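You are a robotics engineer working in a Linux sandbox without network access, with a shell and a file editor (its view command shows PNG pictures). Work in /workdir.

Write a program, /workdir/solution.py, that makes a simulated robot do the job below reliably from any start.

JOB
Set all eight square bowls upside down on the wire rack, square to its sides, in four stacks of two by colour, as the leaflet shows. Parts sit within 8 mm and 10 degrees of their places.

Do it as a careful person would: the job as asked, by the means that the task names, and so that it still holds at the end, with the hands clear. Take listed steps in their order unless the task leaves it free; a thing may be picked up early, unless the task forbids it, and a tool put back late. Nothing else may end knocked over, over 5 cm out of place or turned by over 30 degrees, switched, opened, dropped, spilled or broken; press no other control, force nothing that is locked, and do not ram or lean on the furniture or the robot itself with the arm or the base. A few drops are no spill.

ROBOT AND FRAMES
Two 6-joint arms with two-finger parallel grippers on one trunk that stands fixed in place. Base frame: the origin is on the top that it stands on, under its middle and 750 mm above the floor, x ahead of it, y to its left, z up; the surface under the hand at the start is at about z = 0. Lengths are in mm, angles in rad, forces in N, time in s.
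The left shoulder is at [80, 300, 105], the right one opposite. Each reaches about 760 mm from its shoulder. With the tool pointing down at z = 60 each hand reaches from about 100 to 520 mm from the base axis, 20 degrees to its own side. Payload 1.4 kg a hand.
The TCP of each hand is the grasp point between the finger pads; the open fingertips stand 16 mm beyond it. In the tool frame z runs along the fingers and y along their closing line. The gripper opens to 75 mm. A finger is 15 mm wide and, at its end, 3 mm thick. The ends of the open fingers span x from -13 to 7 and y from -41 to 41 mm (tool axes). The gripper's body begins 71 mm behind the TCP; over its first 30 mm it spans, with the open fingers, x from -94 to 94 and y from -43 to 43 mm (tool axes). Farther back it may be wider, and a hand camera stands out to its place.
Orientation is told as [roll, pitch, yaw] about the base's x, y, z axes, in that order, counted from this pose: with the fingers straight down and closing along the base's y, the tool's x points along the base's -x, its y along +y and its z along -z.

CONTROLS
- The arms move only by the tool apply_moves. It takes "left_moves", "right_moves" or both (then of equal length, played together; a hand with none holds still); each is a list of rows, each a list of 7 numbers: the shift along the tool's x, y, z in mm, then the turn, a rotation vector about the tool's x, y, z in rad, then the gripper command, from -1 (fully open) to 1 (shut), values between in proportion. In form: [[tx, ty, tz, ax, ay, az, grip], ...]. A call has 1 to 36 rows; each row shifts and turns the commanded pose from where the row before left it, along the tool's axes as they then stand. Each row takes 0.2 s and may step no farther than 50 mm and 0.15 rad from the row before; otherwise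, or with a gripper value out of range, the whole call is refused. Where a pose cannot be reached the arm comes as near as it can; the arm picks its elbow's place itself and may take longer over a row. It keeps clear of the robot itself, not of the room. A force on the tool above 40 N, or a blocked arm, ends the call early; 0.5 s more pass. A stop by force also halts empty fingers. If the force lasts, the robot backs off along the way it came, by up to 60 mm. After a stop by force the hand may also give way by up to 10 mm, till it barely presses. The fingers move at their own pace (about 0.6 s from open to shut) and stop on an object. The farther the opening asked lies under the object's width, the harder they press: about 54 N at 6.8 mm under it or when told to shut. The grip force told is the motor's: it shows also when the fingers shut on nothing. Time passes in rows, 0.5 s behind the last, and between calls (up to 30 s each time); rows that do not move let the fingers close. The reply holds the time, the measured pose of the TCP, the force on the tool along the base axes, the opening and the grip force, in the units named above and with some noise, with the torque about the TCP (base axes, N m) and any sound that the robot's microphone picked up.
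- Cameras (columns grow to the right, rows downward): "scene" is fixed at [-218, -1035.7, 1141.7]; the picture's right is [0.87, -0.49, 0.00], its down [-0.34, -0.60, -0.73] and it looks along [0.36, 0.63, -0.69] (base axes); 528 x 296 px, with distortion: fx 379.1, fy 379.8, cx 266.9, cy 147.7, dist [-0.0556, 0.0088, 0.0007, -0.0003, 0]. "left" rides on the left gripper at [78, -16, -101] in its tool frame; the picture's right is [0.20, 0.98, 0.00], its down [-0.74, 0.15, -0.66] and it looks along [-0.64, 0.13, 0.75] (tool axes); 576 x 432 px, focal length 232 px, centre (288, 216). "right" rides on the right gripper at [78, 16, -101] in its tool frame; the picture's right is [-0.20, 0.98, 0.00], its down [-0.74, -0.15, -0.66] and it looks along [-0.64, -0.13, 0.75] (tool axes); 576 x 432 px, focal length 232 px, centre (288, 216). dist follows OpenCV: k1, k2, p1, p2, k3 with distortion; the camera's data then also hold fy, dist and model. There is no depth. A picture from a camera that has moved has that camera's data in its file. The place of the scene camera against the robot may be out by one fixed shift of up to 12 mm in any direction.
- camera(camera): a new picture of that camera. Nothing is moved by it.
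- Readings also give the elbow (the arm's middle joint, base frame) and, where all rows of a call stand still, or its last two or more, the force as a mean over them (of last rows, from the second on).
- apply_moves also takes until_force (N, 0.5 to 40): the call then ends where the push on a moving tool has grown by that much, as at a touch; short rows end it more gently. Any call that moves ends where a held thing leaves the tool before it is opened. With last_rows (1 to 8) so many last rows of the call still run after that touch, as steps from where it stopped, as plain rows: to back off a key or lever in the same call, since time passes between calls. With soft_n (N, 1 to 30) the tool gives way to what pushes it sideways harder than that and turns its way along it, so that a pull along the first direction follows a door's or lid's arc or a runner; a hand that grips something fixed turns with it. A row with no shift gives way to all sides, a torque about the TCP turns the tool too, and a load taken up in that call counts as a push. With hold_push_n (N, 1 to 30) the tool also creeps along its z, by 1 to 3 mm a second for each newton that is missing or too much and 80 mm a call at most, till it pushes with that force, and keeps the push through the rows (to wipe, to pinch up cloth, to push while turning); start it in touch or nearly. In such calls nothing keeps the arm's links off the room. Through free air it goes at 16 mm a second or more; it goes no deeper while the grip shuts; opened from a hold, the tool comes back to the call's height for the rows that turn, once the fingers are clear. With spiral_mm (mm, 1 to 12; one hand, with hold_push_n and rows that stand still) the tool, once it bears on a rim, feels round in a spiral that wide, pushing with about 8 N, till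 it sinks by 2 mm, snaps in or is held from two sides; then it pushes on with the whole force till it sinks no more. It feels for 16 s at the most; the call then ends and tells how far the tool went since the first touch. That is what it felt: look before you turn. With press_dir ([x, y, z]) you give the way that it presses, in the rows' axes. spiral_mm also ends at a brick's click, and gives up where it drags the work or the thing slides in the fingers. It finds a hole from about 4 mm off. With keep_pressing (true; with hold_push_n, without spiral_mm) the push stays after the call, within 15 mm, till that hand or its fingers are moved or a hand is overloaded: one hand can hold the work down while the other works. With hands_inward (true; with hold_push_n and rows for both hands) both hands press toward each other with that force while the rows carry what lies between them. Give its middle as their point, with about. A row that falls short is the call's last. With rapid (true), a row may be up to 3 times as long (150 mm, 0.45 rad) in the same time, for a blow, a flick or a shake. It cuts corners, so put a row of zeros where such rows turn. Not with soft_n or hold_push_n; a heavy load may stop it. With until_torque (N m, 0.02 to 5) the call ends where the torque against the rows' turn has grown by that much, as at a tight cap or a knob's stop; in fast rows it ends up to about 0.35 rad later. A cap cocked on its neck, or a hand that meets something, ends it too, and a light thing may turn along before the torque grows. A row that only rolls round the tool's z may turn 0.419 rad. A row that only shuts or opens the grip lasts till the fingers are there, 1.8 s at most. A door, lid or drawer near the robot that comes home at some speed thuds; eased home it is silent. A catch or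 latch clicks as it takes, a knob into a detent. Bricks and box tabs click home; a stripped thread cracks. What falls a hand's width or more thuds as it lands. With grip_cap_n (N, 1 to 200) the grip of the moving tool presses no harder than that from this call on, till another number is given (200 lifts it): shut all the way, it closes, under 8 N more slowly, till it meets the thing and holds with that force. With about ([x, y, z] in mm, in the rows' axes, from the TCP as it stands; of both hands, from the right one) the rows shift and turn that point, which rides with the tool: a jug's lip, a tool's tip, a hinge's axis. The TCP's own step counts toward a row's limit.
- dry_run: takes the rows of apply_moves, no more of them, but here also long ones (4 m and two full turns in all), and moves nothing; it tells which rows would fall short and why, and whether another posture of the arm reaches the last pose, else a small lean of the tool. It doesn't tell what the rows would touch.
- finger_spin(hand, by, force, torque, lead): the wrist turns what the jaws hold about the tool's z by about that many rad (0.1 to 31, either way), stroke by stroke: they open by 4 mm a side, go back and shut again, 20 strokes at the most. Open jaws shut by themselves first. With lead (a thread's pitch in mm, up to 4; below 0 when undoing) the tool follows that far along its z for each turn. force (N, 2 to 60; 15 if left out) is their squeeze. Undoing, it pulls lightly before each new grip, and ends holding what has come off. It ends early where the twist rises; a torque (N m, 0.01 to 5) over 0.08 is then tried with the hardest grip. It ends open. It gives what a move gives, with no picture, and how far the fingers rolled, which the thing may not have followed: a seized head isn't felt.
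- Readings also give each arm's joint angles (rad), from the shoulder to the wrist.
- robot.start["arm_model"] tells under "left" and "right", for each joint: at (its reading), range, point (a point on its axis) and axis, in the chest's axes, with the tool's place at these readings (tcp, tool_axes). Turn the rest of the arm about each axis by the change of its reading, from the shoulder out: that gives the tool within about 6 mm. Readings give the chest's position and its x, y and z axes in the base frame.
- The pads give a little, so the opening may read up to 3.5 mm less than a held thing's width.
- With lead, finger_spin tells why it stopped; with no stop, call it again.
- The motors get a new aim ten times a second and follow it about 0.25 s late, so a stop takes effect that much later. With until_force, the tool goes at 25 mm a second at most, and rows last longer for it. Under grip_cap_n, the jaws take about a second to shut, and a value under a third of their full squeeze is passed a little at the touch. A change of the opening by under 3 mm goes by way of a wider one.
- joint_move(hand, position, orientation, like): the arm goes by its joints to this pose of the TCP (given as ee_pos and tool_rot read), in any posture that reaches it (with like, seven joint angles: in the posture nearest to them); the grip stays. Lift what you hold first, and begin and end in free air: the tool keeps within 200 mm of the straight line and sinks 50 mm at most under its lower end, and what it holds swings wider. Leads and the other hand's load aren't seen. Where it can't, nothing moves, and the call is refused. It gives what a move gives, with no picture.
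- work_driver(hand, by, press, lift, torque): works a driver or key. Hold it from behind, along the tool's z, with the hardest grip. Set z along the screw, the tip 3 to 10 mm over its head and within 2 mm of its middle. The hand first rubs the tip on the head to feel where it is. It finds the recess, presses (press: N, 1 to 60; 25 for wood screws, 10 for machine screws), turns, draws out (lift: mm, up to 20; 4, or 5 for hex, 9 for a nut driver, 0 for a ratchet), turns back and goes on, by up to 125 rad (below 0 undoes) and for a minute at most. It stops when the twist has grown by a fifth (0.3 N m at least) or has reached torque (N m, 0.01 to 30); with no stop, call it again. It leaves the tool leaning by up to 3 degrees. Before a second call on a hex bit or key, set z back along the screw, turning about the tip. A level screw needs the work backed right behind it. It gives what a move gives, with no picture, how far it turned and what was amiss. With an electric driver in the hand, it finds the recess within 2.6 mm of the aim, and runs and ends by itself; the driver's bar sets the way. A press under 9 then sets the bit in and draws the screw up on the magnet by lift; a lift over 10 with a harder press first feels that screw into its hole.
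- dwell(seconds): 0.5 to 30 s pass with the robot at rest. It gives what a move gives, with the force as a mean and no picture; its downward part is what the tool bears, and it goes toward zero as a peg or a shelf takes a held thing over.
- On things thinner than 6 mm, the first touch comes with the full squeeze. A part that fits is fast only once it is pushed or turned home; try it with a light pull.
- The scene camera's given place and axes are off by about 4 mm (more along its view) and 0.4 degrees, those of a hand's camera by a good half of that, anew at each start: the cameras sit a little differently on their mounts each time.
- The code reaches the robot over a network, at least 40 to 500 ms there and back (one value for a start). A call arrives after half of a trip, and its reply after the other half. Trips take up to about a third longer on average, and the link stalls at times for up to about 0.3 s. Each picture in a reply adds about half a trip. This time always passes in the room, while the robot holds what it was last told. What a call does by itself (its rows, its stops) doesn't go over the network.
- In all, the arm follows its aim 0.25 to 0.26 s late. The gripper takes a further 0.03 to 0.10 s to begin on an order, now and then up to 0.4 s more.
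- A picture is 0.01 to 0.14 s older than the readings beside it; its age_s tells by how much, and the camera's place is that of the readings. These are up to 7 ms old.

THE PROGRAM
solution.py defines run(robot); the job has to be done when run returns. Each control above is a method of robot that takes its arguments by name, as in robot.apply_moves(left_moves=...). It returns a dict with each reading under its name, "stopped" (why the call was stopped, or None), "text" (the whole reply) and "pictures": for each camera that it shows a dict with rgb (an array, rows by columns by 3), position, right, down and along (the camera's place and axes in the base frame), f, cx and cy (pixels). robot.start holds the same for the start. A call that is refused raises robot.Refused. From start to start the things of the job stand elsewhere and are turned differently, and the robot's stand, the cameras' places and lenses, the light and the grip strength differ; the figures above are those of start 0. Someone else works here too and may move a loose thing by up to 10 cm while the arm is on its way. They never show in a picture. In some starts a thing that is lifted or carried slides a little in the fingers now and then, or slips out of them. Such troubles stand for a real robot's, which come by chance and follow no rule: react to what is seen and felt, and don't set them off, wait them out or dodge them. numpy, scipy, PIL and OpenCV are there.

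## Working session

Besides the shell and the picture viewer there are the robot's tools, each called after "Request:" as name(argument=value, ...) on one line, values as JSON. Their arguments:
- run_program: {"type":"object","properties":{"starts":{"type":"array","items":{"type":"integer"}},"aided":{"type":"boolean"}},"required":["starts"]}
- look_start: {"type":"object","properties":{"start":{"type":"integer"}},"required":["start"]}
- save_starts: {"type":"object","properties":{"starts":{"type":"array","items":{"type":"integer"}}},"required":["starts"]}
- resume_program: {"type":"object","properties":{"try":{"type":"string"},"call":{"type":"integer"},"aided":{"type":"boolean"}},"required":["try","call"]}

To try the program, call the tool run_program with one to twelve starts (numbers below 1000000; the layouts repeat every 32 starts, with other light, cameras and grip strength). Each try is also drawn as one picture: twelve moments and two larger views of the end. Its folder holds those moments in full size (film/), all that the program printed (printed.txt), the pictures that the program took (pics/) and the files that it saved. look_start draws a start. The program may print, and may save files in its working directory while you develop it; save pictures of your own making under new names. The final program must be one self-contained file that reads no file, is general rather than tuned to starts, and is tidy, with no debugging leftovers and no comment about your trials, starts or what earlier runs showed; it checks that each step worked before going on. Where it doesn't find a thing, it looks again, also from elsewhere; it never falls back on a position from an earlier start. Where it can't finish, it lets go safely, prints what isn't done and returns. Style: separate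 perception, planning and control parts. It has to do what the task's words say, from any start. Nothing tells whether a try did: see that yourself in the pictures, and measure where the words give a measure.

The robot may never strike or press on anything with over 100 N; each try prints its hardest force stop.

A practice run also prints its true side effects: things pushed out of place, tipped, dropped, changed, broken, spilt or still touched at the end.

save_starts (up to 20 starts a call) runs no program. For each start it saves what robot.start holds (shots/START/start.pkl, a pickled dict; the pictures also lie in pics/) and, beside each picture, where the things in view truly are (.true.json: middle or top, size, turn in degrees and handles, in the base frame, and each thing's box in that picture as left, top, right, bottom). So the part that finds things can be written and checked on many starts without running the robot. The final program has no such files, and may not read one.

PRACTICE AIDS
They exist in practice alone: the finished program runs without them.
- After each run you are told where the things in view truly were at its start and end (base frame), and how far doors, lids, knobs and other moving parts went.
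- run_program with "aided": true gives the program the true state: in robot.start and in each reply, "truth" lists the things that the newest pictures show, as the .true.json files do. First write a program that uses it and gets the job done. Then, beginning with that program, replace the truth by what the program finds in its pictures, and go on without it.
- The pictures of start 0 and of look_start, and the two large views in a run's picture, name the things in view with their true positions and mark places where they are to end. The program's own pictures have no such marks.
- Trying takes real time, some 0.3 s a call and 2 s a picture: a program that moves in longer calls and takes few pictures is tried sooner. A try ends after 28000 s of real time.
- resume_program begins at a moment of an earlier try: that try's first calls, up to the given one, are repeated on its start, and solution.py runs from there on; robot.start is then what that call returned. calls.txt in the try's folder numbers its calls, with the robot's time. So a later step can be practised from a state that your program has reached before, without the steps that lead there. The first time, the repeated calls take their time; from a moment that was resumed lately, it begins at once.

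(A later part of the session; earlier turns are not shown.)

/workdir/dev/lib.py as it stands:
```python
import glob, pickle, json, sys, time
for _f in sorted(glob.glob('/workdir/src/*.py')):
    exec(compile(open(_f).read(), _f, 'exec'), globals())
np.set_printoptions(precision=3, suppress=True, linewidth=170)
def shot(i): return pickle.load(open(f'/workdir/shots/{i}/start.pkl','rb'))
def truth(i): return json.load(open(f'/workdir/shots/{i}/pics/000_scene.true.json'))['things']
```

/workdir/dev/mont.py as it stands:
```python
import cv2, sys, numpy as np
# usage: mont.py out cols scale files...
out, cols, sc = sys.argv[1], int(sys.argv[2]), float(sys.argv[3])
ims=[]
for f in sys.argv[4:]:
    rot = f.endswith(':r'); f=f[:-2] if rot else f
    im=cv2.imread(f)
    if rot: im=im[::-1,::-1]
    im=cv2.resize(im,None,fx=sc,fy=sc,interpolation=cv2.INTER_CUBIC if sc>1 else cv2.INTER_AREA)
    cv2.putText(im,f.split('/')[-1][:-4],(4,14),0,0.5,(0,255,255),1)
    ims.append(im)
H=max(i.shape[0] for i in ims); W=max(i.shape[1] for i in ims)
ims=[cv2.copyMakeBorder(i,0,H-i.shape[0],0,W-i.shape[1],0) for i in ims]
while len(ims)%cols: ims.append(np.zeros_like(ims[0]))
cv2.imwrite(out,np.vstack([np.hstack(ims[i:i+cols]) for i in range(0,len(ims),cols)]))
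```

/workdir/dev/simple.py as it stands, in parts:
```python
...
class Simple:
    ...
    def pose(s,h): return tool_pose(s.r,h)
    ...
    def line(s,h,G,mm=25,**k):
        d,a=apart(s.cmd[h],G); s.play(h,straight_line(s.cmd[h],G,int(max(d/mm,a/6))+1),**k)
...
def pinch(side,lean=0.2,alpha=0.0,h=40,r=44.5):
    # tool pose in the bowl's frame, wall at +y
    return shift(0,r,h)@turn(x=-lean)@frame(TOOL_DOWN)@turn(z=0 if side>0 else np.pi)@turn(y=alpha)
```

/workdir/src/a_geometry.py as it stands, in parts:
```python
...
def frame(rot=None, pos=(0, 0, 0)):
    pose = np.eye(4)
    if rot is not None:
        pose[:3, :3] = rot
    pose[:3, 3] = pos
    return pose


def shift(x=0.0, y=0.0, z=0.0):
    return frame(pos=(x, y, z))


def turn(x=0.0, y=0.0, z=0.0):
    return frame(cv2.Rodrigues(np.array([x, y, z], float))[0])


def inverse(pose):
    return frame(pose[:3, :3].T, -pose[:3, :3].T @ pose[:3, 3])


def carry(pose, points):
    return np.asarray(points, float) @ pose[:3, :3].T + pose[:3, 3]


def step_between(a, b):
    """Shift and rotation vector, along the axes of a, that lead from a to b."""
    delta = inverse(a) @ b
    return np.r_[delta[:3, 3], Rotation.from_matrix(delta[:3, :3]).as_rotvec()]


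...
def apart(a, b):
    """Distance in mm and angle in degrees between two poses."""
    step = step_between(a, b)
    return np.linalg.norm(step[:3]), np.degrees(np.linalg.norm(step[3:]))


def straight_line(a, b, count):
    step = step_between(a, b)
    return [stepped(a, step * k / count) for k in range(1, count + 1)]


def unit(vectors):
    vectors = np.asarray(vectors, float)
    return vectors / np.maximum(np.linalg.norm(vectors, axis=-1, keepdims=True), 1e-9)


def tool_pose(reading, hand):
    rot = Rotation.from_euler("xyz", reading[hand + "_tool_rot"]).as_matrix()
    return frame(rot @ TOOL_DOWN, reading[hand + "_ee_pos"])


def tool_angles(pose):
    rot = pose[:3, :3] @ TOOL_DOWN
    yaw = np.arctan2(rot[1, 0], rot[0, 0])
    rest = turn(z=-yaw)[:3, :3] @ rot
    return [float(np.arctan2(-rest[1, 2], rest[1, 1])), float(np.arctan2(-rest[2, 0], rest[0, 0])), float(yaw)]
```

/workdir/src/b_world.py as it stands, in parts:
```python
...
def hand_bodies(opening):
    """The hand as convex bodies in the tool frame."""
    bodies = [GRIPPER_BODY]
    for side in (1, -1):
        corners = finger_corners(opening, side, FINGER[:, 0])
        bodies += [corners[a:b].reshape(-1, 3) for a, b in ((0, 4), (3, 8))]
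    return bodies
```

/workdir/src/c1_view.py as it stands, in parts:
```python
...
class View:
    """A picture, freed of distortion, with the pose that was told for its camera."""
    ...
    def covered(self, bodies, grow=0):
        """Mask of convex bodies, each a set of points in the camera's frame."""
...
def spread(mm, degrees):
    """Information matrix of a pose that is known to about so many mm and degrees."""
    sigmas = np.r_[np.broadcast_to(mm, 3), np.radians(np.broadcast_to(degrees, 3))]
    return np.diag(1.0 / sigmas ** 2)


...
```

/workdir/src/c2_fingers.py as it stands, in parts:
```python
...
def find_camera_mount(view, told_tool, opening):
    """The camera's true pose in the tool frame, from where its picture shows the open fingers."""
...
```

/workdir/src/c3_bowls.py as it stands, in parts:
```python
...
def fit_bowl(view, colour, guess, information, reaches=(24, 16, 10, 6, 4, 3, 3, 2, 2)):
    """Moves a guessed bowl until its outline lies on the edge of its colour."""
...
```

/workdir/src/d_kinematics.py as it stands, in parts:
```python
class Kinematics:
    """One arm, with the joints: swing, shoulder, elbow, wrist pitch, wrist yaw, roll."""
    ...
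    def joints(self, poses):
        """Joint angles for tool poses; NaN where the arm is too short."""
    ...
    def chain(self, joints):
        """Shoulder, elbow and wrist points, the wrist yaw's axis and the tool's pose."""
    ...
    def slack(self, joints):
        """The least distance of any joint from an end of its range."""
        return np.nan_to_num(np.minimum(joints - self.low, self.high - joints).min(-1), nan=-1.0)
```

View /tmp/a.png

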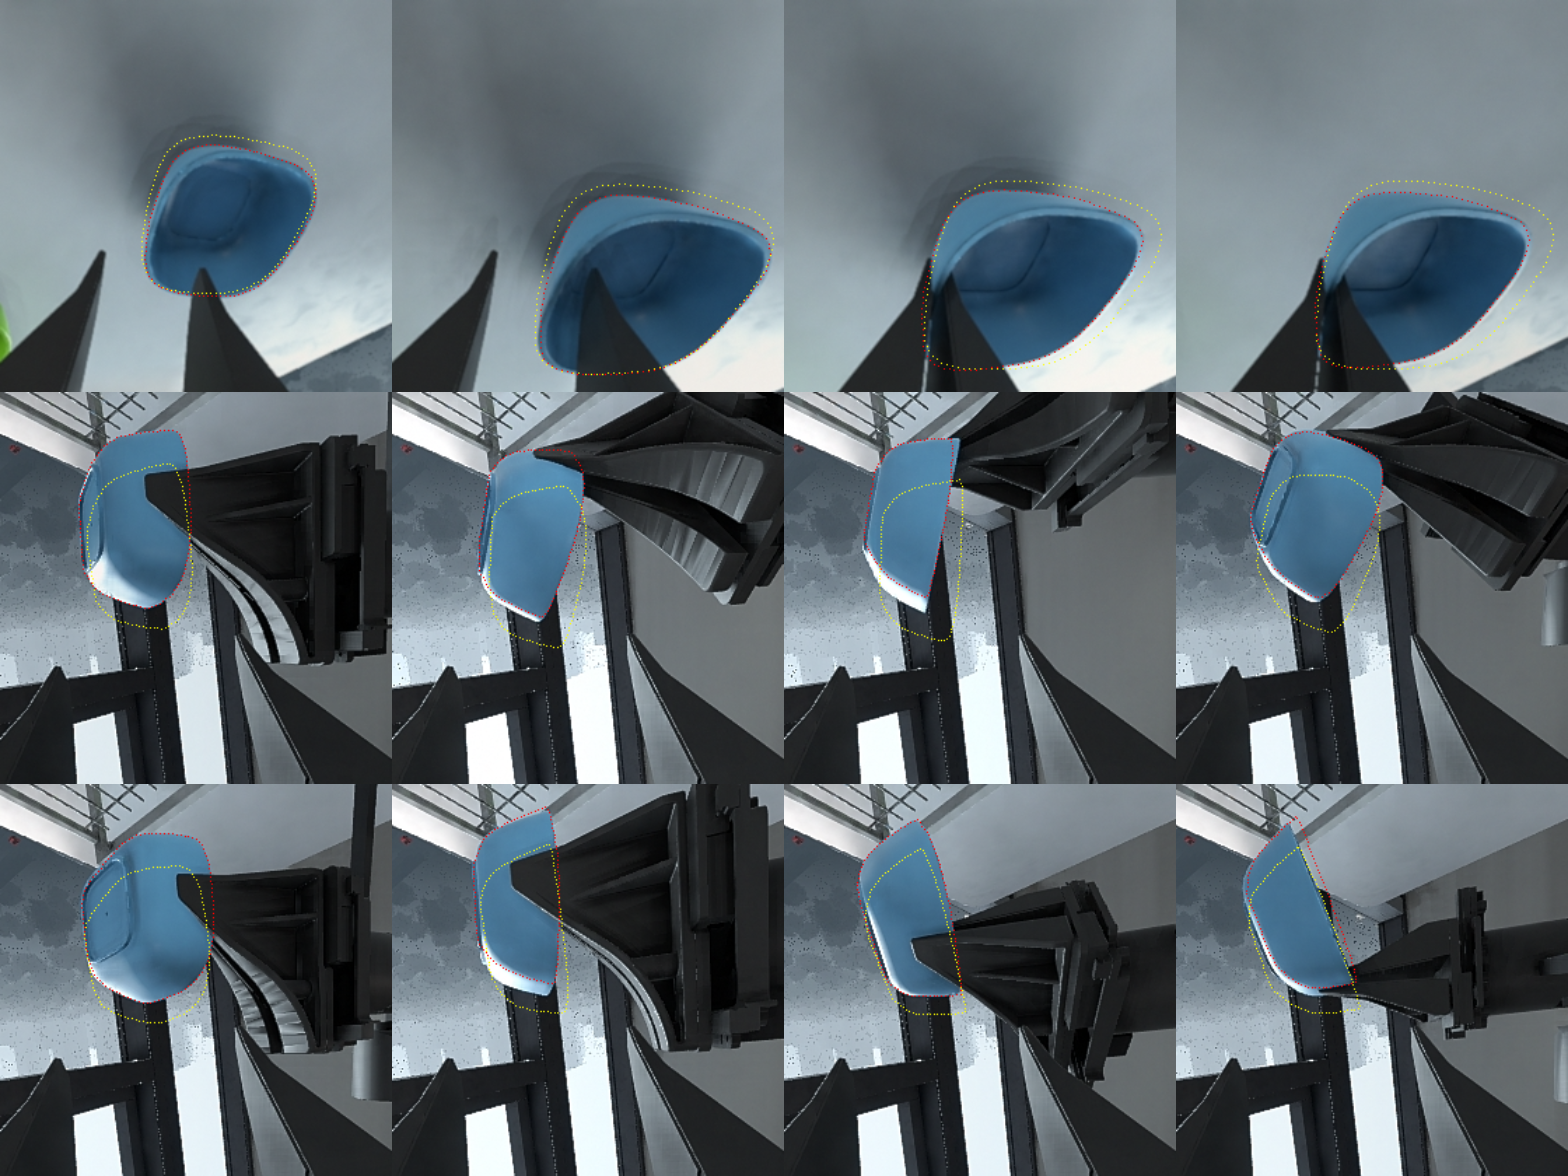

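```bash
cd /workdir
cat > src/e_space.py <<'EOF'
def hand_balls(hand, opening):
    """Balls (x, y, z, radius) that cover a hand, in its tool frame."""
    side = -1 if hand == "left" else 1
    balls = [(x, y, -86, 27) for x in (-68, -20) for y in (-22, 22)]
    balls += [(-44, 0, -118, 32), (-44, 0, -150, 32), (88, 18 * side, -112, 20)]
    balls += [(x, 0.2 * x * side, -114, 11) for x in (0, 20, 40, 60)]
    for x, out, z, radius in ((0, 1, 11, 6), (-8, 2, 5, 7), (0, 2, -2, 7), (-17, 3, -8, 8), (-2, 3, -15, 9),
                              (-27, 5, -20, 9), (-3, 7, -31, 11), (-22, 7, -33, 12), (-40, 8, -37, 12),
                              (-7, 12, -54, 16), (-32, 12, -56, 16), (-55, 12, -56, 16)):
        balls += [(x, way * (opening / 2 + out), z, radius) for way in (1, -1)]
    return np.array(balls, float)


def bowl_balls(pose):
    """Balls that cover a bowl."""
    middles = [(0, 0, 0)] + [(x, y, 5) for x in (-22, 22) for y in (-22, 22)]
    middles += [(x, y, 5) for x, y in ((26, 0), (-26, 0), (0, 26), (0, -26))]
    return np.c_[carry(pose, middles), [26] + [26] * 8]


def arm_balls(kinematics, joints, on_hand):
    """Balls that cover the arm and what its hand bears, for any number of postures."""
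    (shoulder, elbow, knuckle, wrist), hinge, poses = kinematics.chain(joints)
    spots = [(shoulder + (elbow - shoulder) * t, 46) for t in (0.5, 0.75)]
    spots += [(elbow + (knuckle - elbow) * t, r) for t, r in ((0, 60), (0.25, 66), (0.5, 56), (0.75, 46), (1, 42))]
    spots += [(wrist - 48 * hinge, 38), (0.5 * (wrist + knuckle) - 25 * hinge, 36), (wrist, 34)]
    hand = np.einsum("...ij,nj->...ni", poses[..., :3, :3], on_hand[:, :3]) + poses[..., None, :3, 3]
    middles = np.concatenate([np.stack([spot for spot, _ in spots], -2), hand], -2)
    return middles, np.r_[[radius for _, radius in spots], on_hand[:, 3]]


def box_distance(points, pose, low, high):
    local = (points - pose[:3, 3]) @ pose[:3, :3]
    beyond = np.maximum(np.asarray(low) - local, local - np.asarray(high))
    return np.linalg.norm(np.maximum(beyond, 0), axis=-1) + np.minimum(beyond.max(axis=-1), 0)


def ball_distance(points, middles, radii):
    squares = (points ** 2).sum(-1)[..., None] - 2 * points @ middles.T + (middles ** 2).sum(-1)
    return (np.sqrt(np.maximum(squares, 0)) - radii).min(axis=-1)
EOF
cat > /tmp/t.py <<'EOF'
import sys; sys.path.insert(0,'/workdir/dev')
from simple import *
s=shot(0); K={h:Kinematics(s,h) for h in HANDS}
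print(K['left'].low,K['left'].high)
def cup(beta,k=0,h=9.0):
    # tool pose in the bowl frame (middle origin), near corner of the fingertip at height h
    R=turn(z=k*np.pi/2)@turn(y=-beta)
    return frame(R[:3,:3],np.array([0,0,h-22])-R[:3,:3]@[4,0,15])
UP=turn(x=np.pi)
for hand,y0 in(('right',-55),('right',63),('left',63),('left',-55)):
  for rx,ry in((383,-38),(383,12),(383,62),(333,12)):
    out=[]
    for dx in(-49,49):
      for z in (180,190,230):
        ok=[]
        for k in range(4):
          good=[b for b in range(10,75,5) if K[hand].slack(K[hand].joints(shift(rx+dx,ry+y0,z)@UP@cup(np.radians(b),k)))>0.06]
          if good: ok.append(f'{k}:{good[0]}-{good[-1]}')
        out.append(','.join(ok))
    print(hand,y0,rx,ry,' | '.join(out))
print((UP@cup(.7,0)),UP@cup(.7,2))
EOF
python3 /tmp/t.py
```

```text
[-3.019 -1.536  0.15  -1.296 -1.536 -2.059] [2.583 2.06  2.814 1.776 1.536 2.059]
right -55 383 -38 1:25-70,2:20-70 | 1:25-70,2:20-70 | 1:40-70,2:30-70 | 1:40-70,2:25-70 | 1:45-70,2:25-70 | 1:60-70,2:35-70
right -55 383 12 1:25-70,2:25-70 | 1:25-70,2:25-70 | 1:40-70,2:35-70 | 1:40-70,2:30-70 | 1:40-70,2:30-70 | 1:50-70,2:40-70
right -55 383 62 1:25-70,2:30-70 | 1:30-70,2:30-70 | 1:40-70,2:40-70 | 1:40-70,2:35-70 | 1:45-70,2:35-70 | 1:50-70,2:45-70
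right -55 333 12 1:20-70,2:20-70 | 1:20-70,2:25-70 | 1:35-70,2:40-70 | 1:30-70,2:25-70 | 1:35-70,2:30-70 | 1:45-70,2:35-70
right 63 383 -38 1:25-70,2:30-70 | 1:30-70,2:35-70 | 1:40-70,2:45-70 | 1:40-70,2:40-70 | 1:45-70,2:40-70 | 1:55-70,2:50-70
right 63 383 12 1:30-70,2:40-70 | 1:35-70,2:40-70 | 1:40-70,2:50-70 | 1:50-70,2:50-70 | 1:50-70,2:50-70 | 1:55-70,2:55-70
right 63 383 62 1:40-70,2:50-70 | 1:40-70,2:55-70 | 1:45-70,2:65-70 | 1:55-70,2:60-70 | 1:55-70,2:60-70 | 1:60-70,2:70-70
right 63 333 12 1:25-70,2:40-70 | 1:30-70,2:45-70 | 1:35-70,2:55-70 | 1:40-70,2:40-70 | 1:40-70,2:45-70 | 1:50-70,2:55-70
left 63 383 -38 2:25-70,3:25-70 | 2:25-70,3:25-70 | 2:35-70,3:35-70 | 2:30-70,3:40-70 | 2:35-70,3:40-70 | 2:40-70,3:50-70
left 63 383 12 2:20-70,3:25-70 | 2:25-70,3:25-70 | 2:35-70,3:40-70 | 2:25-70,3:40-70 | 2:30-70,3:45-70 | 2:35-70,3:55-70
left 63 383 62 2:15-70,3:25-70 | 2:20-70,3:30-70 | 2:30-70,3:50-70 | 2:25-70,3:45-70 | 2:25-70,3:50-70 | 2:30-70,3:70-70
left 63 333 12 2:20-70,3:20-70 | 2:20-70,3:20-70 | 2:35-70,3:35-70 | 2:25-70,3:30-70 | 2:25-70,3:35-70 | 2:35-70,3:45-70
left -55 383 -38 2:45-70,3:35-70 | 2:45-70,3:35-70 | 2:55-70,3:45-70 | 2:50-70,3:50-70 | 2:55-70,3:50-70 | 2:60-70,3:60-70
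left -55 383 12 2:35-70,3:30-70 | 2:35-70,3:30-70 | 2:45-70,3:40-70 | 2:40-70,3:45-70 | 2:45-70,3:45-70 | 2:50-70,3:55-70
left -55 383 62 2:25-70,3:25-70 | 2:30-70,3:30-70 | 2:40-70,3:35-70 | 2:35-70,3:40-70 | 2:35-70,3:40-70 | 2:45-70,3:50-70
left -55 333 12 2:35-70,3:25-70 | 2:35-70,3:25-70 | 2:50-70,3:35-70 | 2:35-70,3:35-70 | 2:40-70,3:35-70 | 2:45-70,3:45-70
[[ 0.765  0.    -0.644  6.604]
 [-0.    -1.    -0.     0.   ]
 [-0.644  0.    -0.765 27.05 ]
 [ 0.     0.     0.     1.   ]] [[-0.765 -0.     0.644 -6.604]
 [-0.     1.    -0.     0.   ]
 [-0.644 -0.    -0.765 27.05 ]
 [ 0.     0.     0.     1.   ]]
```

```bash
cd /workdir && cat > dev/search_ho.py <<'EOF'
import sys; sys.path.insert(0,'/workdir/dev')
from simple import *
s=shot(0); K={h:Kinematics(s,h) for h in HANDS}
def cup(beta,k=0,h=9.0):
    R=turn(z=k*np.pi/2)@turn(y=-beta)
    return frame(R[:3,:3],np.array([0,0,h-22])-R[:3,:3]@[4,0,15])
def pin(side,alpha=0): return shift(z=-22)@pinch(side,0.3,alpha)
rng=np.random.default_rng(0)
N=600000
Bs=np.tile(np.eye(4),(N,1,1)); Bs[:,:3,:3]=Rotation.random(N,random_state=1).as_matrix(); Bs[:,:3,3]=rng.uniform([130,-200,90],[420,200,380],(N,3))
def clear(h,q,w,rackx=278):
    m,r=arm_balls(K[h],q,hand_balls(h,w))
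    d=np.minimum(m[...,2],box_distance(m,np.eye(4),[rackx,-200,0],[490,230,215]))
    d=np.minimum(d,np.hypot(m[...,0]-55,m[...,1])-40)
    return (d-r).min(-1),m,r
for side in (1,-1):
    qa=K['left'].joints(Bs@pin(side)); qa2=K['left'].joints(Bs@pin(side)@shift(z=-40)); sa=np.minimum(K['left'].slack(qa),K['left'].slack(qa2))
    for k in range(4):
        G=cup(.7,k); qb=K['right'].joints(Bs@G); qb2=K['right'].joints(Bs@shift(z=-50)@G); sb=np.minimum(K['right'].slack(qb),K['right'].slack(qb2))
        i=np.nonzero((sa>.15)&(sb>.15))[0]
        ca,ma,ra=clear('left',qa[i],30); cb,mb,rb=clear('right',qb[i],75); cb2=clear('right',qb2[i],75)[0]
        cc=box_distance(Bs[i,:3,3],np.eye(4),[278,-200,0],[490,230,215])-55
        ok=(ca>20)&(cb>20)&(cb2>20)&(cc>20); i=i[ok]
        if not len(i): print(side,k,'none'); continue
        mut=(np.linalg.norm(ma[ok][0][:,None]-mb[ok][0][None],axis=-1)-ra[:,None]-rb[None]).min()
        print('side',side,'k',k,len(i),'mutual',round(mut,1))
        score=Bs[i,2,3]+1.0*np.maximum(Bs[i,0,3]-200,0)
        for j in i[np.argsort(score)[:4]]:
            look=(Bs[j]@G)[:3,:3]@[-.64,-.13,.75]
            print('   p',Bs[j,:3,3].round(),'axis',Bs[j,:3,2].round(2),'wall',Bs[j,:3,1].round(2),'look',look.round(2),'qa',qa[j].round(1),'qb',qb[j].round(1))
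EOF
python3 dev/search_ho.py
```

```text
side 1 k 0 596 mutual 16.0
   p [ 156. -100.  104.] axis [-0.31  0.9   0.29] wall [0.92 0.21 0.32] look [ 0.05  0.48 -0.87] qa [-1.1 -0.2  2.2 -0.  -0.4  0.4] qb [ 0.  -0.2  2.5  1.   1.2  1.1]
   p [163. -27. 201.] axis [-0.29  0.96 -0.02] wall [0.64 0.21 0.74] look [ 0.57  0.32 -0.75] qa [-1.1 -0.7  2.3  0.3 -0.4  0.9] qb [ 0.7 -0.9  2.4  0.7  0.5  1.9]
   p [161. -28. 207.] axis [-0.33  0.94 -0.03] wall [0.7  0.27 0.66] look [ 0.46  0.31 -0.82] qa [-1.1 -0.7  2.3  0.2 -0.4  0.8] qb [ 0.6 -0.8  2.2  0.8  0.6  1.8]
   p [161. -41. 220.] axis [-0.4   0.91 -0.1 ] wall [0.83 0.41 0.39] look [ 0.21  0.17 -0.96] qa [-1.  -0.7  2.4 -0.1 -0.4  0.4] qb [ 0.5 -0.5  1.9  1.3  0.7  1.7]
side 1 k 1 2 mutual 42.1
   p [248. 131. 303.] axis [-0.6   0.78  0.15] wall [-0.17 -0.31  0.94] look [-0.03  0.36 -0.93] qa [-1.2 -0.8  1.8  1.1  0.4  1.8] qb [0.7 0.3 1.  1.3 1.  1.8]
   p [289.  69. 362.] axis [-0.64  0.69  0.33] wall [-0.24 -0.59  0.77] look [ 0.04  0.63 -0.77] qa [-1.2 -0.3  1.2  1.4  0.5  1.9] qb [0.5 0.3 1.  1.2 1.3 1.6]
side 1 k 2 42 mutual 16.0
   p [196. -24. 312.] axis [-0.2   0.96  0.19] wall [-0.28  0.13 -0.95] look [ 0.84  0.41 -0.33] qa [-0.8 -0.6  2.5 -0.4 -0.4 -1.9] qb [ 0.7 -1.   2.4  0.2  0.4  1.9]
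   p [162.   6. 320.] axis [-0.31  0.95  0.04] wall [ 0.5   0.2  -0.84] look [0.8  0.42 0.42] qa [-0.6 -0.7  2.5 -0.5 -0.8 -1.2] qb [ 0.9 -0.8  2.6 -0.6  0.4  1.3]
   p [156. -12. 338.] axis [-0.45  0.88  0.17] wall [ 0.01  0.2  -0.98] look [ 0.8   0.59 -0.01] qa [-1.1 -0.9  2.5 -0.1 -0.  -1.5] qb [ 0.7 -0.9  2.4 -0.2  0.6  1.7]
   p [192.  -5. 338.] axis [-0.15  0.92  0.35] wall [ 0.01  0.35 -0.94] look [ 0.94  0.33 -0.01] qa [-0.6 -0.7  2.2  0.1 -0.8 -1.5] qb [ 1.  -0.9  2.5 -0.4  0.   1.8]
side 1 k 3 403 mutual 41.6
   p [137. -27. 218.] axis [-0.43  0.9   0.04] wall [ 0.89  0.43 -0.17] look [ 0.77  0.56 -0.29] qa [-0.9 -0.8  2.5 -0.2 -0.5 -0.2] qb [ 0.7 -1.1  2.6  0.1  0.6  1.7]
   p [149. -25. 237.] axis [-0.36  0.92  0.16] wall [ 0.87  0.39 -0.29] look [ 0.75  0.54 -0.38] qa [-0.8 -0.7  2.3  0.  -0.7 -0.3] qb [ 0.7 -1.1  2.6  0.1  0.6  1.9]
   p [153.  -9. 245.] axis [-0.29  0.9  -0.32] wall [0.8  0.42 0.43] look [0.8  0.53 0.25] qa [-0.8 -0.9  2.6 -0.3 -0.7  0.4] qb [ 0.8 -1.   2.5  0.   0.4  1. ]
   p [132. -33. 253.] axis [ 0.08  0.99 -0.09] wall [ 1.   -0.08 -0.01] look [ 0.98  0.07 -0.16] qa [-0.7 -0.3  2.3 -0.6 -1.2 -0.2] qb [ 1.8 -1.2  2.4  0.4 -1.   1.6]
side -1 k 0 904 mutual 16.0
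   p [136.   6. 201.] axis [-0.48  0.87 -0.1 ] wall [0.19 0.22 0.96] look [ 0.73  0.54 -0.41] qa [-1.1 -1.1  2.5  0.3 -0.  -1.8] qb [ 0.9 -0.8  2.5  0.2  0.5  1.6]
   p [145. -28. 210.] axis [-0.14  0.95 -0.27] wall [0.01 0.27 0.96] look [ 0.94  0.25 -0.21] qa [-0.9 -0.7  2.5 -0.2 -0.5 -1.6] qb [ 1.2 -1.2  2.5  0.5 -0.2  1.5]
   p [187.  -3. 228.] axis [-0.19  0.97 -0.11] wall [-0.13  0.09  0.99] look [ 0.93  0.35 -0.04] qa [-0.7 -0.7  2.2  0.3 -0.6 -1.3] qb [ 0.9 -0.9  2.6 -0.1  0.2  1.4]
   p [135.  -4. 236.] axis [-0.35  0.93 -0.11] wall [-0.09  0.08  0.99] look [ 0.86  0.49 -0.09] qa [-1.2 -0.9  2.2  0.4  0.  -1.5] qb [ 1.  -1.   2.5  0.1  0.2  1.4]
side -1 k 1 650 mutual 42.1
   p [200.  22. 244.] axis [-0.37  0.92 -0.14] wall [-0.62 -0.13  0.78] look [ 0.45  0.22 -0.86] qa [-1.2 -1.   2.3  0.4  0.2 -0.9] qb [ 0.7 -0.4  1.8  0.9  0.5  1.8]
   p [176.  66. 301.] axis [-0.58  0.8   0.13] wall [-0.34 -0.39  0.86] look [ 0.14  0.45 -0.88] qa [-1.4 -0.7  1.6  1.2  0.6 -1.3] qb [ 0.8 -0.2  1.6  0.9  0.9  1.9]
   p [227. -98. 275.] axis [ 0.21  0.97 -0.13] wall [-0.97  0.23  0.11] look [ 0.96 -0.08 -0.26] qa [-1.  -0.4  2.2 -0.3 -0.5 -0.2] qb [ 0.7 -1.2  2.3  0.7 -0.1  1.6]
   p [208.  59. 299.] axis [-0.49  0.87 -0.1 ] wall [-0.81 -0.41  0.41] look [ 0.67  0.5  -0.54] qa [-1.6 -0.9  2.1  0.4  0.8 -0.5] qb [ 0.8 -0.4  1.8  0.6  0.6  1.6]
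side -1 k 2 78 mutual 16.0
   p [192.  -5. 338.] axis [-0.15  0.92  0.35] wall [ 0.01  0.35 -0.94] look [ 0.94  0.33 -0.01] qa [-1.1 -0.9  2.3  0.3 -0.3  1.7] qb [ 1.  -0.9  2.5 -0.4  0.   1.8]
   p [215.  71. 327.] axis [-0.43  0.9   0.1 ] wall [-0.41 -0.1  -0.91] look [ 0.66  0.55 -0.5 ] qa [-1.5 -1.2  2.5  0.   0.5  1.2] qb [ 0.8 -0.4  1.9  0.3  0.6  1.8]
   p [187.  -8. 344.] axis [-0.35  0.93  0.09] wall [ 0.27  0.2  -0.94] look [0.85 0.47 0.21] qa [-1.2 -0.8  2.6 -0.3 -0.1  1.9] qb [ 0.7 -0.8  2.4 -0.4  0.5  1.5]
   p [198.  59. 350.] axis [-0.42  0.91  0.04] wall [-0.62 -0.25 -0.74] look [ 0.5   0.44 -0.74] qa [-1.8 -1.   2.4 -0.1  0.8  1. ] qb [ 0.8 -0.4  1.6  0.8  0.6  1.9]
side -1 k 3 31 mutual 41.6
   p [162.  -3. 294.] axis [0.51 0.84 0.15] wall [-0.86  0.51  0.03] look [-0.76  0.62  0.18] qa [-0.8 -0.7  1.9  0.6 -1.   0.3] qb [ 0.9 -1.   2.6 -0.2  0.8 -1.5]
   p [157. -21. 301.] axis [ 0.31  0.87 -0.39] wall [-0.51  0.49  0.7 ] look [-0.34  0.62  0.7 ] qa [-0.7 -0.6  2.3 -0.3 -1.  -1.2] qb [ 0.8 -1.   2.4 -0.   0.9 -0.5]
   p [160.  31. 304.] axis [-0.21  0.88 -0.42] wall [-0.05  0.42  0.9 ] look [0.04 0.58 0.81] qa [-0.6 -1.   2.4 -0.  -0.8 -1.8] qb [ 0.8 -0.5  2.3 -0.7  1.   0.4]
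   p [174. -16. 305.] axis [ 0.33  0.87 -0.37] wall [-0.54  0.5   0.68] look [-0.38  0.62  0.68] qa [-0.6 -0.6  2.2 -0.4 -1.1 -1.2] qb [ 0.7 -0.9  2.4 -0.1  0.9 -0.5]
```

```bash
cd /workdir && cat >> src/e_space.py <<'EOF'


def bowl_distance(points, pose):
    """About how far points are from a bowl, taken as solid."""
    local = (points - pose[:3, 3]) @ pose[:3, :3]
    squares = local[..., :2] ** 2
    out = (0.5 * (np.sqrt((squares ** 2).sum(-1)) + squares.sum(-1))) ** 0.5
    out = out - np.clip(44 + 0.35 * local[..., 2], 36, 49)
    up = np.abs(local[..., 2]) - BOWL_HEIGHT / 2
    return np.hypot(np.maximum(out, 0), np.maximum(up, 0)) + np.minimum(np.maximum(out, up), 0)


class Space:
    """The room that one arm has: solids are functions that give the distance of points from a thing."""

    def __init__(self, kinematics, on_hand, solids):
        self.kinematics, self.on_hand, self.solids = kinematics, on_hand, solids

    def room(self, joints):
        """For each posture, the least gap in mm between the arm and anything else."""
        middles, radii = arm_balls(self.kinematics, np.nan_to_num(joints), self.on_hand)
        gaps = middles[..., 2].copy()
        for solid in self.solids:
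            np.minimum(gaps, solid(middles), out=gaps)
        gap = (gaps - radii).min(axis=-1)
        hand, base = middles[..., ARM_BALLS:, :], self.kinematics.base
        for own, radius in ((base - [0, 0, 30], 50), (middles[..., :1, :], 30), (middles[..., 1:2, :], 30)):
            gap = np.minimum(gap, (np.linalg.norm(hand - own, axis=-1) - radii[ARM_BALLS:]).min(axis=-1) - radius)
        wrist = middles[..., ARM_BALLS - 1, :2] - base[:2]
        ahead = wrist[..., 0] * np.cos(joints[..., 0]) + wrist[..., 1] * np.sin(joints[..., 0])
        return np.nan_to_num(np.minimum(gap, ahead - 55), nan=-100.0)

    def route(self, start, goal, margin=35.0):
        """Postures that lead from start to goal with as much room as can be had, and that least room."""
        low, high = self.kinematics.low + 0.06, self.kinematics.high - 0.06
        shares = np.linspace(0, 1, 28)[:, None]
        bows = np.sin(np.pi * shares * [1, 2, 3]) / [1, 2, 3]
        direct = start + shares * (goal - start)
        end_room = self.room(np.array([start, goal]))
        wanted = np.minimum(margin, np.minimum(end_room[0] + 250 * shares, end_room[1] + 250 * (1 - shares)))[:, 0]

        def judge(bends):
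            paths = np.clip(direct + bows @ bends, np.minimum(low, direct), np.maximum(high, direct))
            lack = np.maximum(wanted - self.room(paths), 0)
            length = np.linalg.norm(np.diff(paths, axis=-2) * [3, 3, 2, 1, 1, 0.6], axis=-1).sum(-1)
            return length + 0.02 * (lack ** 2).mean(-1) + 0.1 * lack.max(-1), lack.max(-1), paths

        random = np.random.default_rng(0)
        best, width = np.zeros((3, 6)), np.full((3, 6), 0.45)
        for _ in range(10):
            if judge(best)[1] < 3:
                break
            bends = np.concatenate([best[None], best + width * random.standard_normal((70, 3, 6))])
            elite = bends[np.argsort(judge(bends)[0])[:8]]
            best, width = elite[0], 0.5 * width + 0.5 * elite.std(axis=0)
        path = judge(best)[2]
        return path, (self.room(path) - np.minimum(end_room.min(), 0)).min()
EOF
python3 - <<'EOF'
s=open('/workdir/src/e_space.py').read()
open('/workdir/src/e_space.py','w').write("ARM_BALLS = 10\n\n\n"+s)
EOF
cat > src/g_arm.py <<'EOF'
class Setback(Exception):
    """A step did not go as planned; what was seen and felt decides how to go on."""


class Arm:
    """Moves one arm and takes pictures with its camera."""

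    FRICTION = np.array([0.004, 0.005, 0.012, 0.002, 0.002, 0.002])

    def __init__(self, robot, hand):
        self.robot, self.hand = robot, hand
        self.kinematics = Kinematics(robot.start, hand)
        self.note(robot.start)
        self.command = None
        self.opening = self.width
        self.way = np.zeros(6)
        view = View(robot.start["pictures"][hand])
        self.white = view.white
        self.told_mount = inverse(self.pose) @ view.pose
        self.mount, _ = find_camera_mount(view, self.pose, self.width)

    def note(self, reply):
        self.pose = tool_pose(reply, self.hand)
        self.joints = self.kinematics.joints(self.pose)
        self.width = reply[self.hand + "_grip_width"]
        self.angles = reply[self.hand + "_joint angles"]

    def take_stock(self):
        """Makes the commanded pose known, by a move to where the hand is."""
        goal = self.pose
        self.note(self.robot.joint_move(hand=self.hand, position=goal[:3, 3].tolist(),
                                        orientation=tool_angles(goal), like=self.angles))
        self.command = goal

    def play(self, poses, **options):
        """Commands the poses one by one, each a row."""
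        grip = float(np.clip(1 - self.opening / 37.5, -1, 1))
        for first in range(0, len(poses), 36):
            chain = [self.command] + list(poses[first:first + 36])
            rows = [step_between(a, b).tolist() + [grip] for a, b in zip(chain, chain[1:])]
            before = self.joints
            reply = self.robot.apply_moves(**{self.hand + "_moves": rows}, **options)
            self.note(reply)
            self.command = chain[-1]
            self.way = np.where(np.abs(self.joints - before) > 0.0007, np.sign(self.joints - before), self.way)
            if reply["stopped"]:
                self.command = self.pose
                raise Setback(f"the {self.hand} arm was stopped: {reply['stopped']}")

    def glide(self, goal, pace=20.0):
        """Moves the command along a straight line."""
        distance, angle = apart(self.command, goal)
        self.play(straight_line(self.command, goal, int(max(distance / pace, angle / 6)) + 1))

    def follow(self, path):
        """Moves through postures, in rows that are as long as allowed."""
        fine = np.vstack([np.linspace(a, b, 12)[1:] for a, b in zip(path, path[1:])])
        poses, last = [], self.command
        candidates = self.kinematics.pose(fine)
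        for pose, following in zip(candidates, candidates[1:]):
            distance, angle = apart(last, following)
            if distance > 40 or angle > 7.5:
                poses.append(pose)
                last = pose
        self.play(poses + [candidates[-1]])

    def settle(self, goal, within=1.0, tries=4):
        """Brings the reading to a pose near by, against the friction of the joints."""
        aim = self.kinematics.joints(goal)
        for _ in range(tries):
            distance, angle = apart(self.pose, goal)
            if distance < within and angle < within:
                return
            error = aim - self.joints
            reversing = (error * self.way < 0) & (np.abs(error) > 0.0015)
            change = error + 2 * self.FRICTION * np.sign(error) * reversing
            self.way = np.where(reversing, -self.way, self.way)
            self.glide(self.kinematics.pose(self.kinematics.joints(self.command) + change))

    def grip(self, opening, **options):
        self.opening = opening
        self.play([self.command], **options)

    def look(self):
        """A new view, with the camera's pose as calibrated and the hand itself masked."""
        view = View(self.robot.camera(camera=self.hand)["pictures"][self.hand], self.white)
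        view.pose = view.pose @ inverse(self.told_mount) @ self.mount
        view.hidden = view.covered([carry(inverse(self.mount), body) for body in hand_bodies(self.width)], 2)
        return view
EOF
cat > dev/rec.py <<'EOF'
from lib import *
class Rec:
    """wraps the robot, logs every call"""
    def __init__(s,robot): s._r=robot; s.start=robot.start; s.Refused=robot.Refused; s.log=[]; s.truth=robot.start.get('truth'); s.last=robot.start
    def __getattr__(s,name):
        f=getattr(s._r,name)
        def g(**k):
            r=f(**k); s.log.append((name,k,r))
            if r.get('truth') is not None and name=='camera': s.truth=r['truth']
            if name!='camera':
                s.last=r
                odd=[l for l in r['text'].split('\n') if l.split(':')[0] not in ('clock','chest position','chest axes') and not l.startswith(('left_','right_')) and 'allow a turn' not in l]
                if r['stopped'] or odd: print('!!',len(s.log),name,r['stopped'],odd)
            return r
        return g
    def save(s): pickle.dump((s.start,s.log),open('log.pkl','wb'))
    def up(s): return [(t['centre'],t['yaw'],t['tilt']) for t in s.truth if 'squ' in t['name'] and t['centre'][2]>25]
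def cup(beta=.7,k=0,h=9.0):
    R=turn(z=k*np.pi/2)@turn(y=-beta)
    return frame(R[:3,:3],np.array([0,0,h-22])-R[:3,:3]@[4,0,15])
def pin(side,alpha=0,lean=.3): return shift(0,44.5,18)@turn(x=-lean)@frame(TOOL_DOWN)@turn(z=0 if side>0 else np.pi)@turn(y=alpha)
def deg(v): return np.round(np.asarray(v)*[1,1,1,57.3,57.3,57.3],1)
def bowl_at(p,axis,wall):
    z=unit(axis); y=unit(np.array(wall)-z*(z@wall)); return frame(np.c_[np.cross(y,z),y,z],p)
EOF
cat > solution.py <<'EOF'
import sys; sys.path.insert(0,'/workdir/dev')
from rec import *
def run(robot):
    R=Rec(robot)
    try: go(R)
    finally: R.save()
def go(R):
    A,B=Arm(R,'left'),Arm(R,'right')
    for a in (A,B): a.take_stock()
    things=truth(0)
    bowls=[shift(*t['centre'])@turn(z=np.radians(t['yaw'])) for t in things[:8]]
    def travel(a,G,held=None,skip=None):
        o=B if a is A else A
        on=hand_balls(a.hand,a.width)
        if held is not None: on=np.vstack([on,bowl_balls(held)])
        m,r=arm_balls(o.kinematics,o.joints,hand_balls(o.hand,o.width))
        sol=[lambda p:ball_distance(p,m,r),lambda p:box_distance(p,shift(383,-38),[-106,-165,0],[106,165,171]),lambda p:np.hypot(p[...,0]-55,p[...,1])-40,lambda p:box_distance(p,shift(618,-416),[-96,-210,0],[96,210,265])]
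        sol+=[(lambda p,b=b:bowl_distance(p,b)) for i,b in enumerate(bowls) if i!=skip]
        t=time.process_time(); path,room=Space(a.kinematics,on,sol).route(a.kinematics.joints(a.command),a.kinematics.joints(G))
        print(a.hand,'route',round(room),round(time.process_time()-t,1)); assert room>0; a.follow(path)
    def see(a,guess,mm,dg,tag):
        v=a.look(); f=fit_bowl(v,'blue',inverse(v.pose)@guess,spread(mm,dg)); W=v.pose@f.pose
        print(tag,round(f.seen,2),round(f.matched,2),deg(step_between(guess,W)),R.up()); return W
    W=bowls[6]@turn(z=np.pi); G=pin(-1)
    A.grip(36); travel(A,W@G@shift(z=-60)); W=see(A,W,15,4,'above')
    A.glide(W@G); A.settle(W@G,2); W=see(A,W,5,3,'at'); A.grip(0); print('w',A.width)
    inh=inverse(A.pose)@W
    A.glide(shift(z=70)@A.command); inh=inverse(A.pose)@see(A,A.pose@inh,6,6,'lifted')
    H=bowl_at([200,15,250],[-.37,.92,-.14],[-.62,-.13,.78]); C=cup(.7,1,9)
    travel(B,H@shift(z=-60)@C,skip=6); travel(A,H@inverse(inh),inh,6)
    inh=inverse(A.pose)@see(A,A.pose@inh,3,3,'A there')
    W=see(B,A.pose@inh,15,6,'B far')
    for back in (25,8):
        B.glide(W@shift(z=-back)@C); B.settle(W@shift(z=-back)@C); W=see(B,W,4,3,'B near'); print(deg(step_between(W@shift(z=-back)@C,B.pose)))
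    B.glide(W@C); B.settle(W@C); W=see(B,W,3,3,'B at'); print(deg(step_between(W@C,B.pose)))
    B.grip(0); print('w',B.width,R.last['right_grasp_force']); W=see(B,W,3,3,'B shut'); print(deg(step_between(W@C,B.pose)))
    A.grip(30); W=see(B,W,3,3,'A open');  print('w',B.width,deg(step_between(W@C,B.pose)))
    A.glide(A.command@shift(z=-50)); W=see(B,W,3,3,'A away');  print('w',B.width,deg(step_between(W@C,B.pose)))
    inh=inverse(B.pose)@W
    travel(A,tool_pose(R.start,'left'),skip=6)
    T=shift(431,-93,230)@turn(x=np.pi)@turn(z=np.pi/2)
    travel(B,T@inverse(inh),inh,6); W=see(B,B.pose@inh,3,3,'hover');  print('w',B.width,deg(step_between(W@C,B.pose)))
    R.dwell(seconds=10); W=see(B,B.pose@inh,3,3,'hover');  print('w',B.width,deg(step_between(W@C,B.pose)))
EOF
```

```text
(no output)
```

Request:
run_program(starts=[0], aided=true)

```text
start 0: the program ran to its end; ended at 69 s after 45 calls; force stops 0; side effects: none; picture: runs/010_start0/film.png
truly, at the start (base frame, mm): square bowl middle [244.0, 202.0, 22.0], turned -108.0 degrees; square bowl middle [445.0, -471.0, 22.0], turned 103.0 degrees; square bowl middle [205.0, 362.0, 22.0], turned -33.0 degrees; square bowl middle [437.0, -304.0, 22.0], turned -163.0 degrees; square bowl middle [383.0, 194.0, 22.0], turned -87.0 degrees; square bowl middle [298.0, -298.0, 22.0], turned -50.0 degrees; square bowl middle [447.0, 382.0, 22.0], turned -51.0 degrees; square bowl middle [305.0, -456.0, 22.0], turned -166.0 degrees; bowl leaflet middle [618.0, -416.0, 133.0], turned -90.0 degrees; wire rack middle [383.0, -38.0, 86.0], turned -90.0 degrees
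truly, at the end (base frame, mm): square bowl middle [244.0, 202.0, 22.0], turned -108.0 degrees; square bowl middle [445.0, -471.0, 22.0], turned 103.0 degrees; square bowl middle [205.0, 362.0, 22.0], turned -33.0 degrees; square bowl middle [437.0, -304.0, 22.0], turned -163.0 degrees; square bowl middle [383.0, 194.0, 22.0], turned -87.0 degrees; square bowl middle [298.0, -298.0, 22.0], turned -50.0 degrees; square bowl middle [239.0, -37.0, 22.0], turned 80.0 degrees; square bowl middle [305.0, -456.0, 22.0], turned -166.0 degrees; wire rack middle [383.0, -38.0, 86.0], turned -90.0 degrees; bowl leaflet middle [618.0, -416.0, 133.0], turned -90.0 degrees
left route 41 0.0
above 0.92 1.0 [-5.8 -5.2 -1.8 -0.5 -1.6 -3.1] []
at 0.87 0.93 [ 1.4  0.8  0.7  1.  -0.3  0.6] []
w 4.2
lifted 0.71 0.93 [-5.6 -3.8  0.2 -0.5 -3.5 -6.2] [([445.0, 381.0, 77.0], -58.0, 5)]
right route 0 0.2
left route 14 0.4
A there 0.71 0.98 [ 1.3  1.2 -0.  -0.3 -0.3 -1.5] [([189.0, 17.0, 251.0], 27.0, 98)]
B far 0.57 0.97 [ 4.1  2.2  0.  -2.4  0.1  5.8] [([189.0, 17.0, 251.0], 27.0, 98)]
B near 1.0 0.84 [ 2.9 -5.6 -1.1 -0.7 -2.1 -1.3] [([189.0, 17.0, 251.0], 27.0, 98)]
[ 5.   5.2 -2.9  2.6 -0.9 -0.8]
B near 1.0 0.82 [ 1.3 -1.2 -0.2 -0.2  1.   1.3] [([189.0, 17.0, 250.0], 27.0, 98)]
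[ 0.4  0.  -0.2 -1.7 -0.4 -0.3]
B at 0.95 0.82 [ 0.  -0.5 -0.2 -0.1  0.5  1.1] [([189.0, 17.0, 250.0], 27.0, 98)]
[ 0.7 -1.  -0.1 -0.8 -0.1 -0.3]
w 0.0 38.8
B shut 0.97 0.77 [-3.4 -6.9  6.  -3.1 -0.1 -0.4] [([194.0, 24.0, 244.0], 28.0, 95)]
[ -6.1 -12.4  -8.4   0.5  -5.7   0.8]
A open 0.96 0.0 [ 0. -0.  0. -0.  0.  0.] [([161.0, 17.0, 50.0], 34.0, 35)]
w 0.0 [ -6.1 -12.4  -8.4   0.5  -5.7   0.8]
!! 39 apply_moves None ['heard: thud']
A away 0.96 0.0 [ 0.  0.  0. -0.  0.  0.] []
w 0.0 [ -6.1 -12.4  -8.4   0.5  -5.7   0.8]
left route 26 0.2
right route 28 0.5
hover 0.97 0.22 [-3.5 -3.4 -3.4 -2.6 -1.8 -0.5] []
w 0.0 [  0.  -14.7  -9.1   2.1  -8.3  -0.1]
hover 0.96 0.21 [-3.4 -3.  -2.9 -2.9 -1.6 -0.3] []
w 0.0 [ -0.5 -14.8  -9.2   1.8  -8.6  -0.1]
```

```bash
cd /workdir && python3 dev/mont.py /tmp/a.png 3 1 $(ls runs/010_start0/pics/*.png | sed -n '7,12p')
```

```text
(no output)
```

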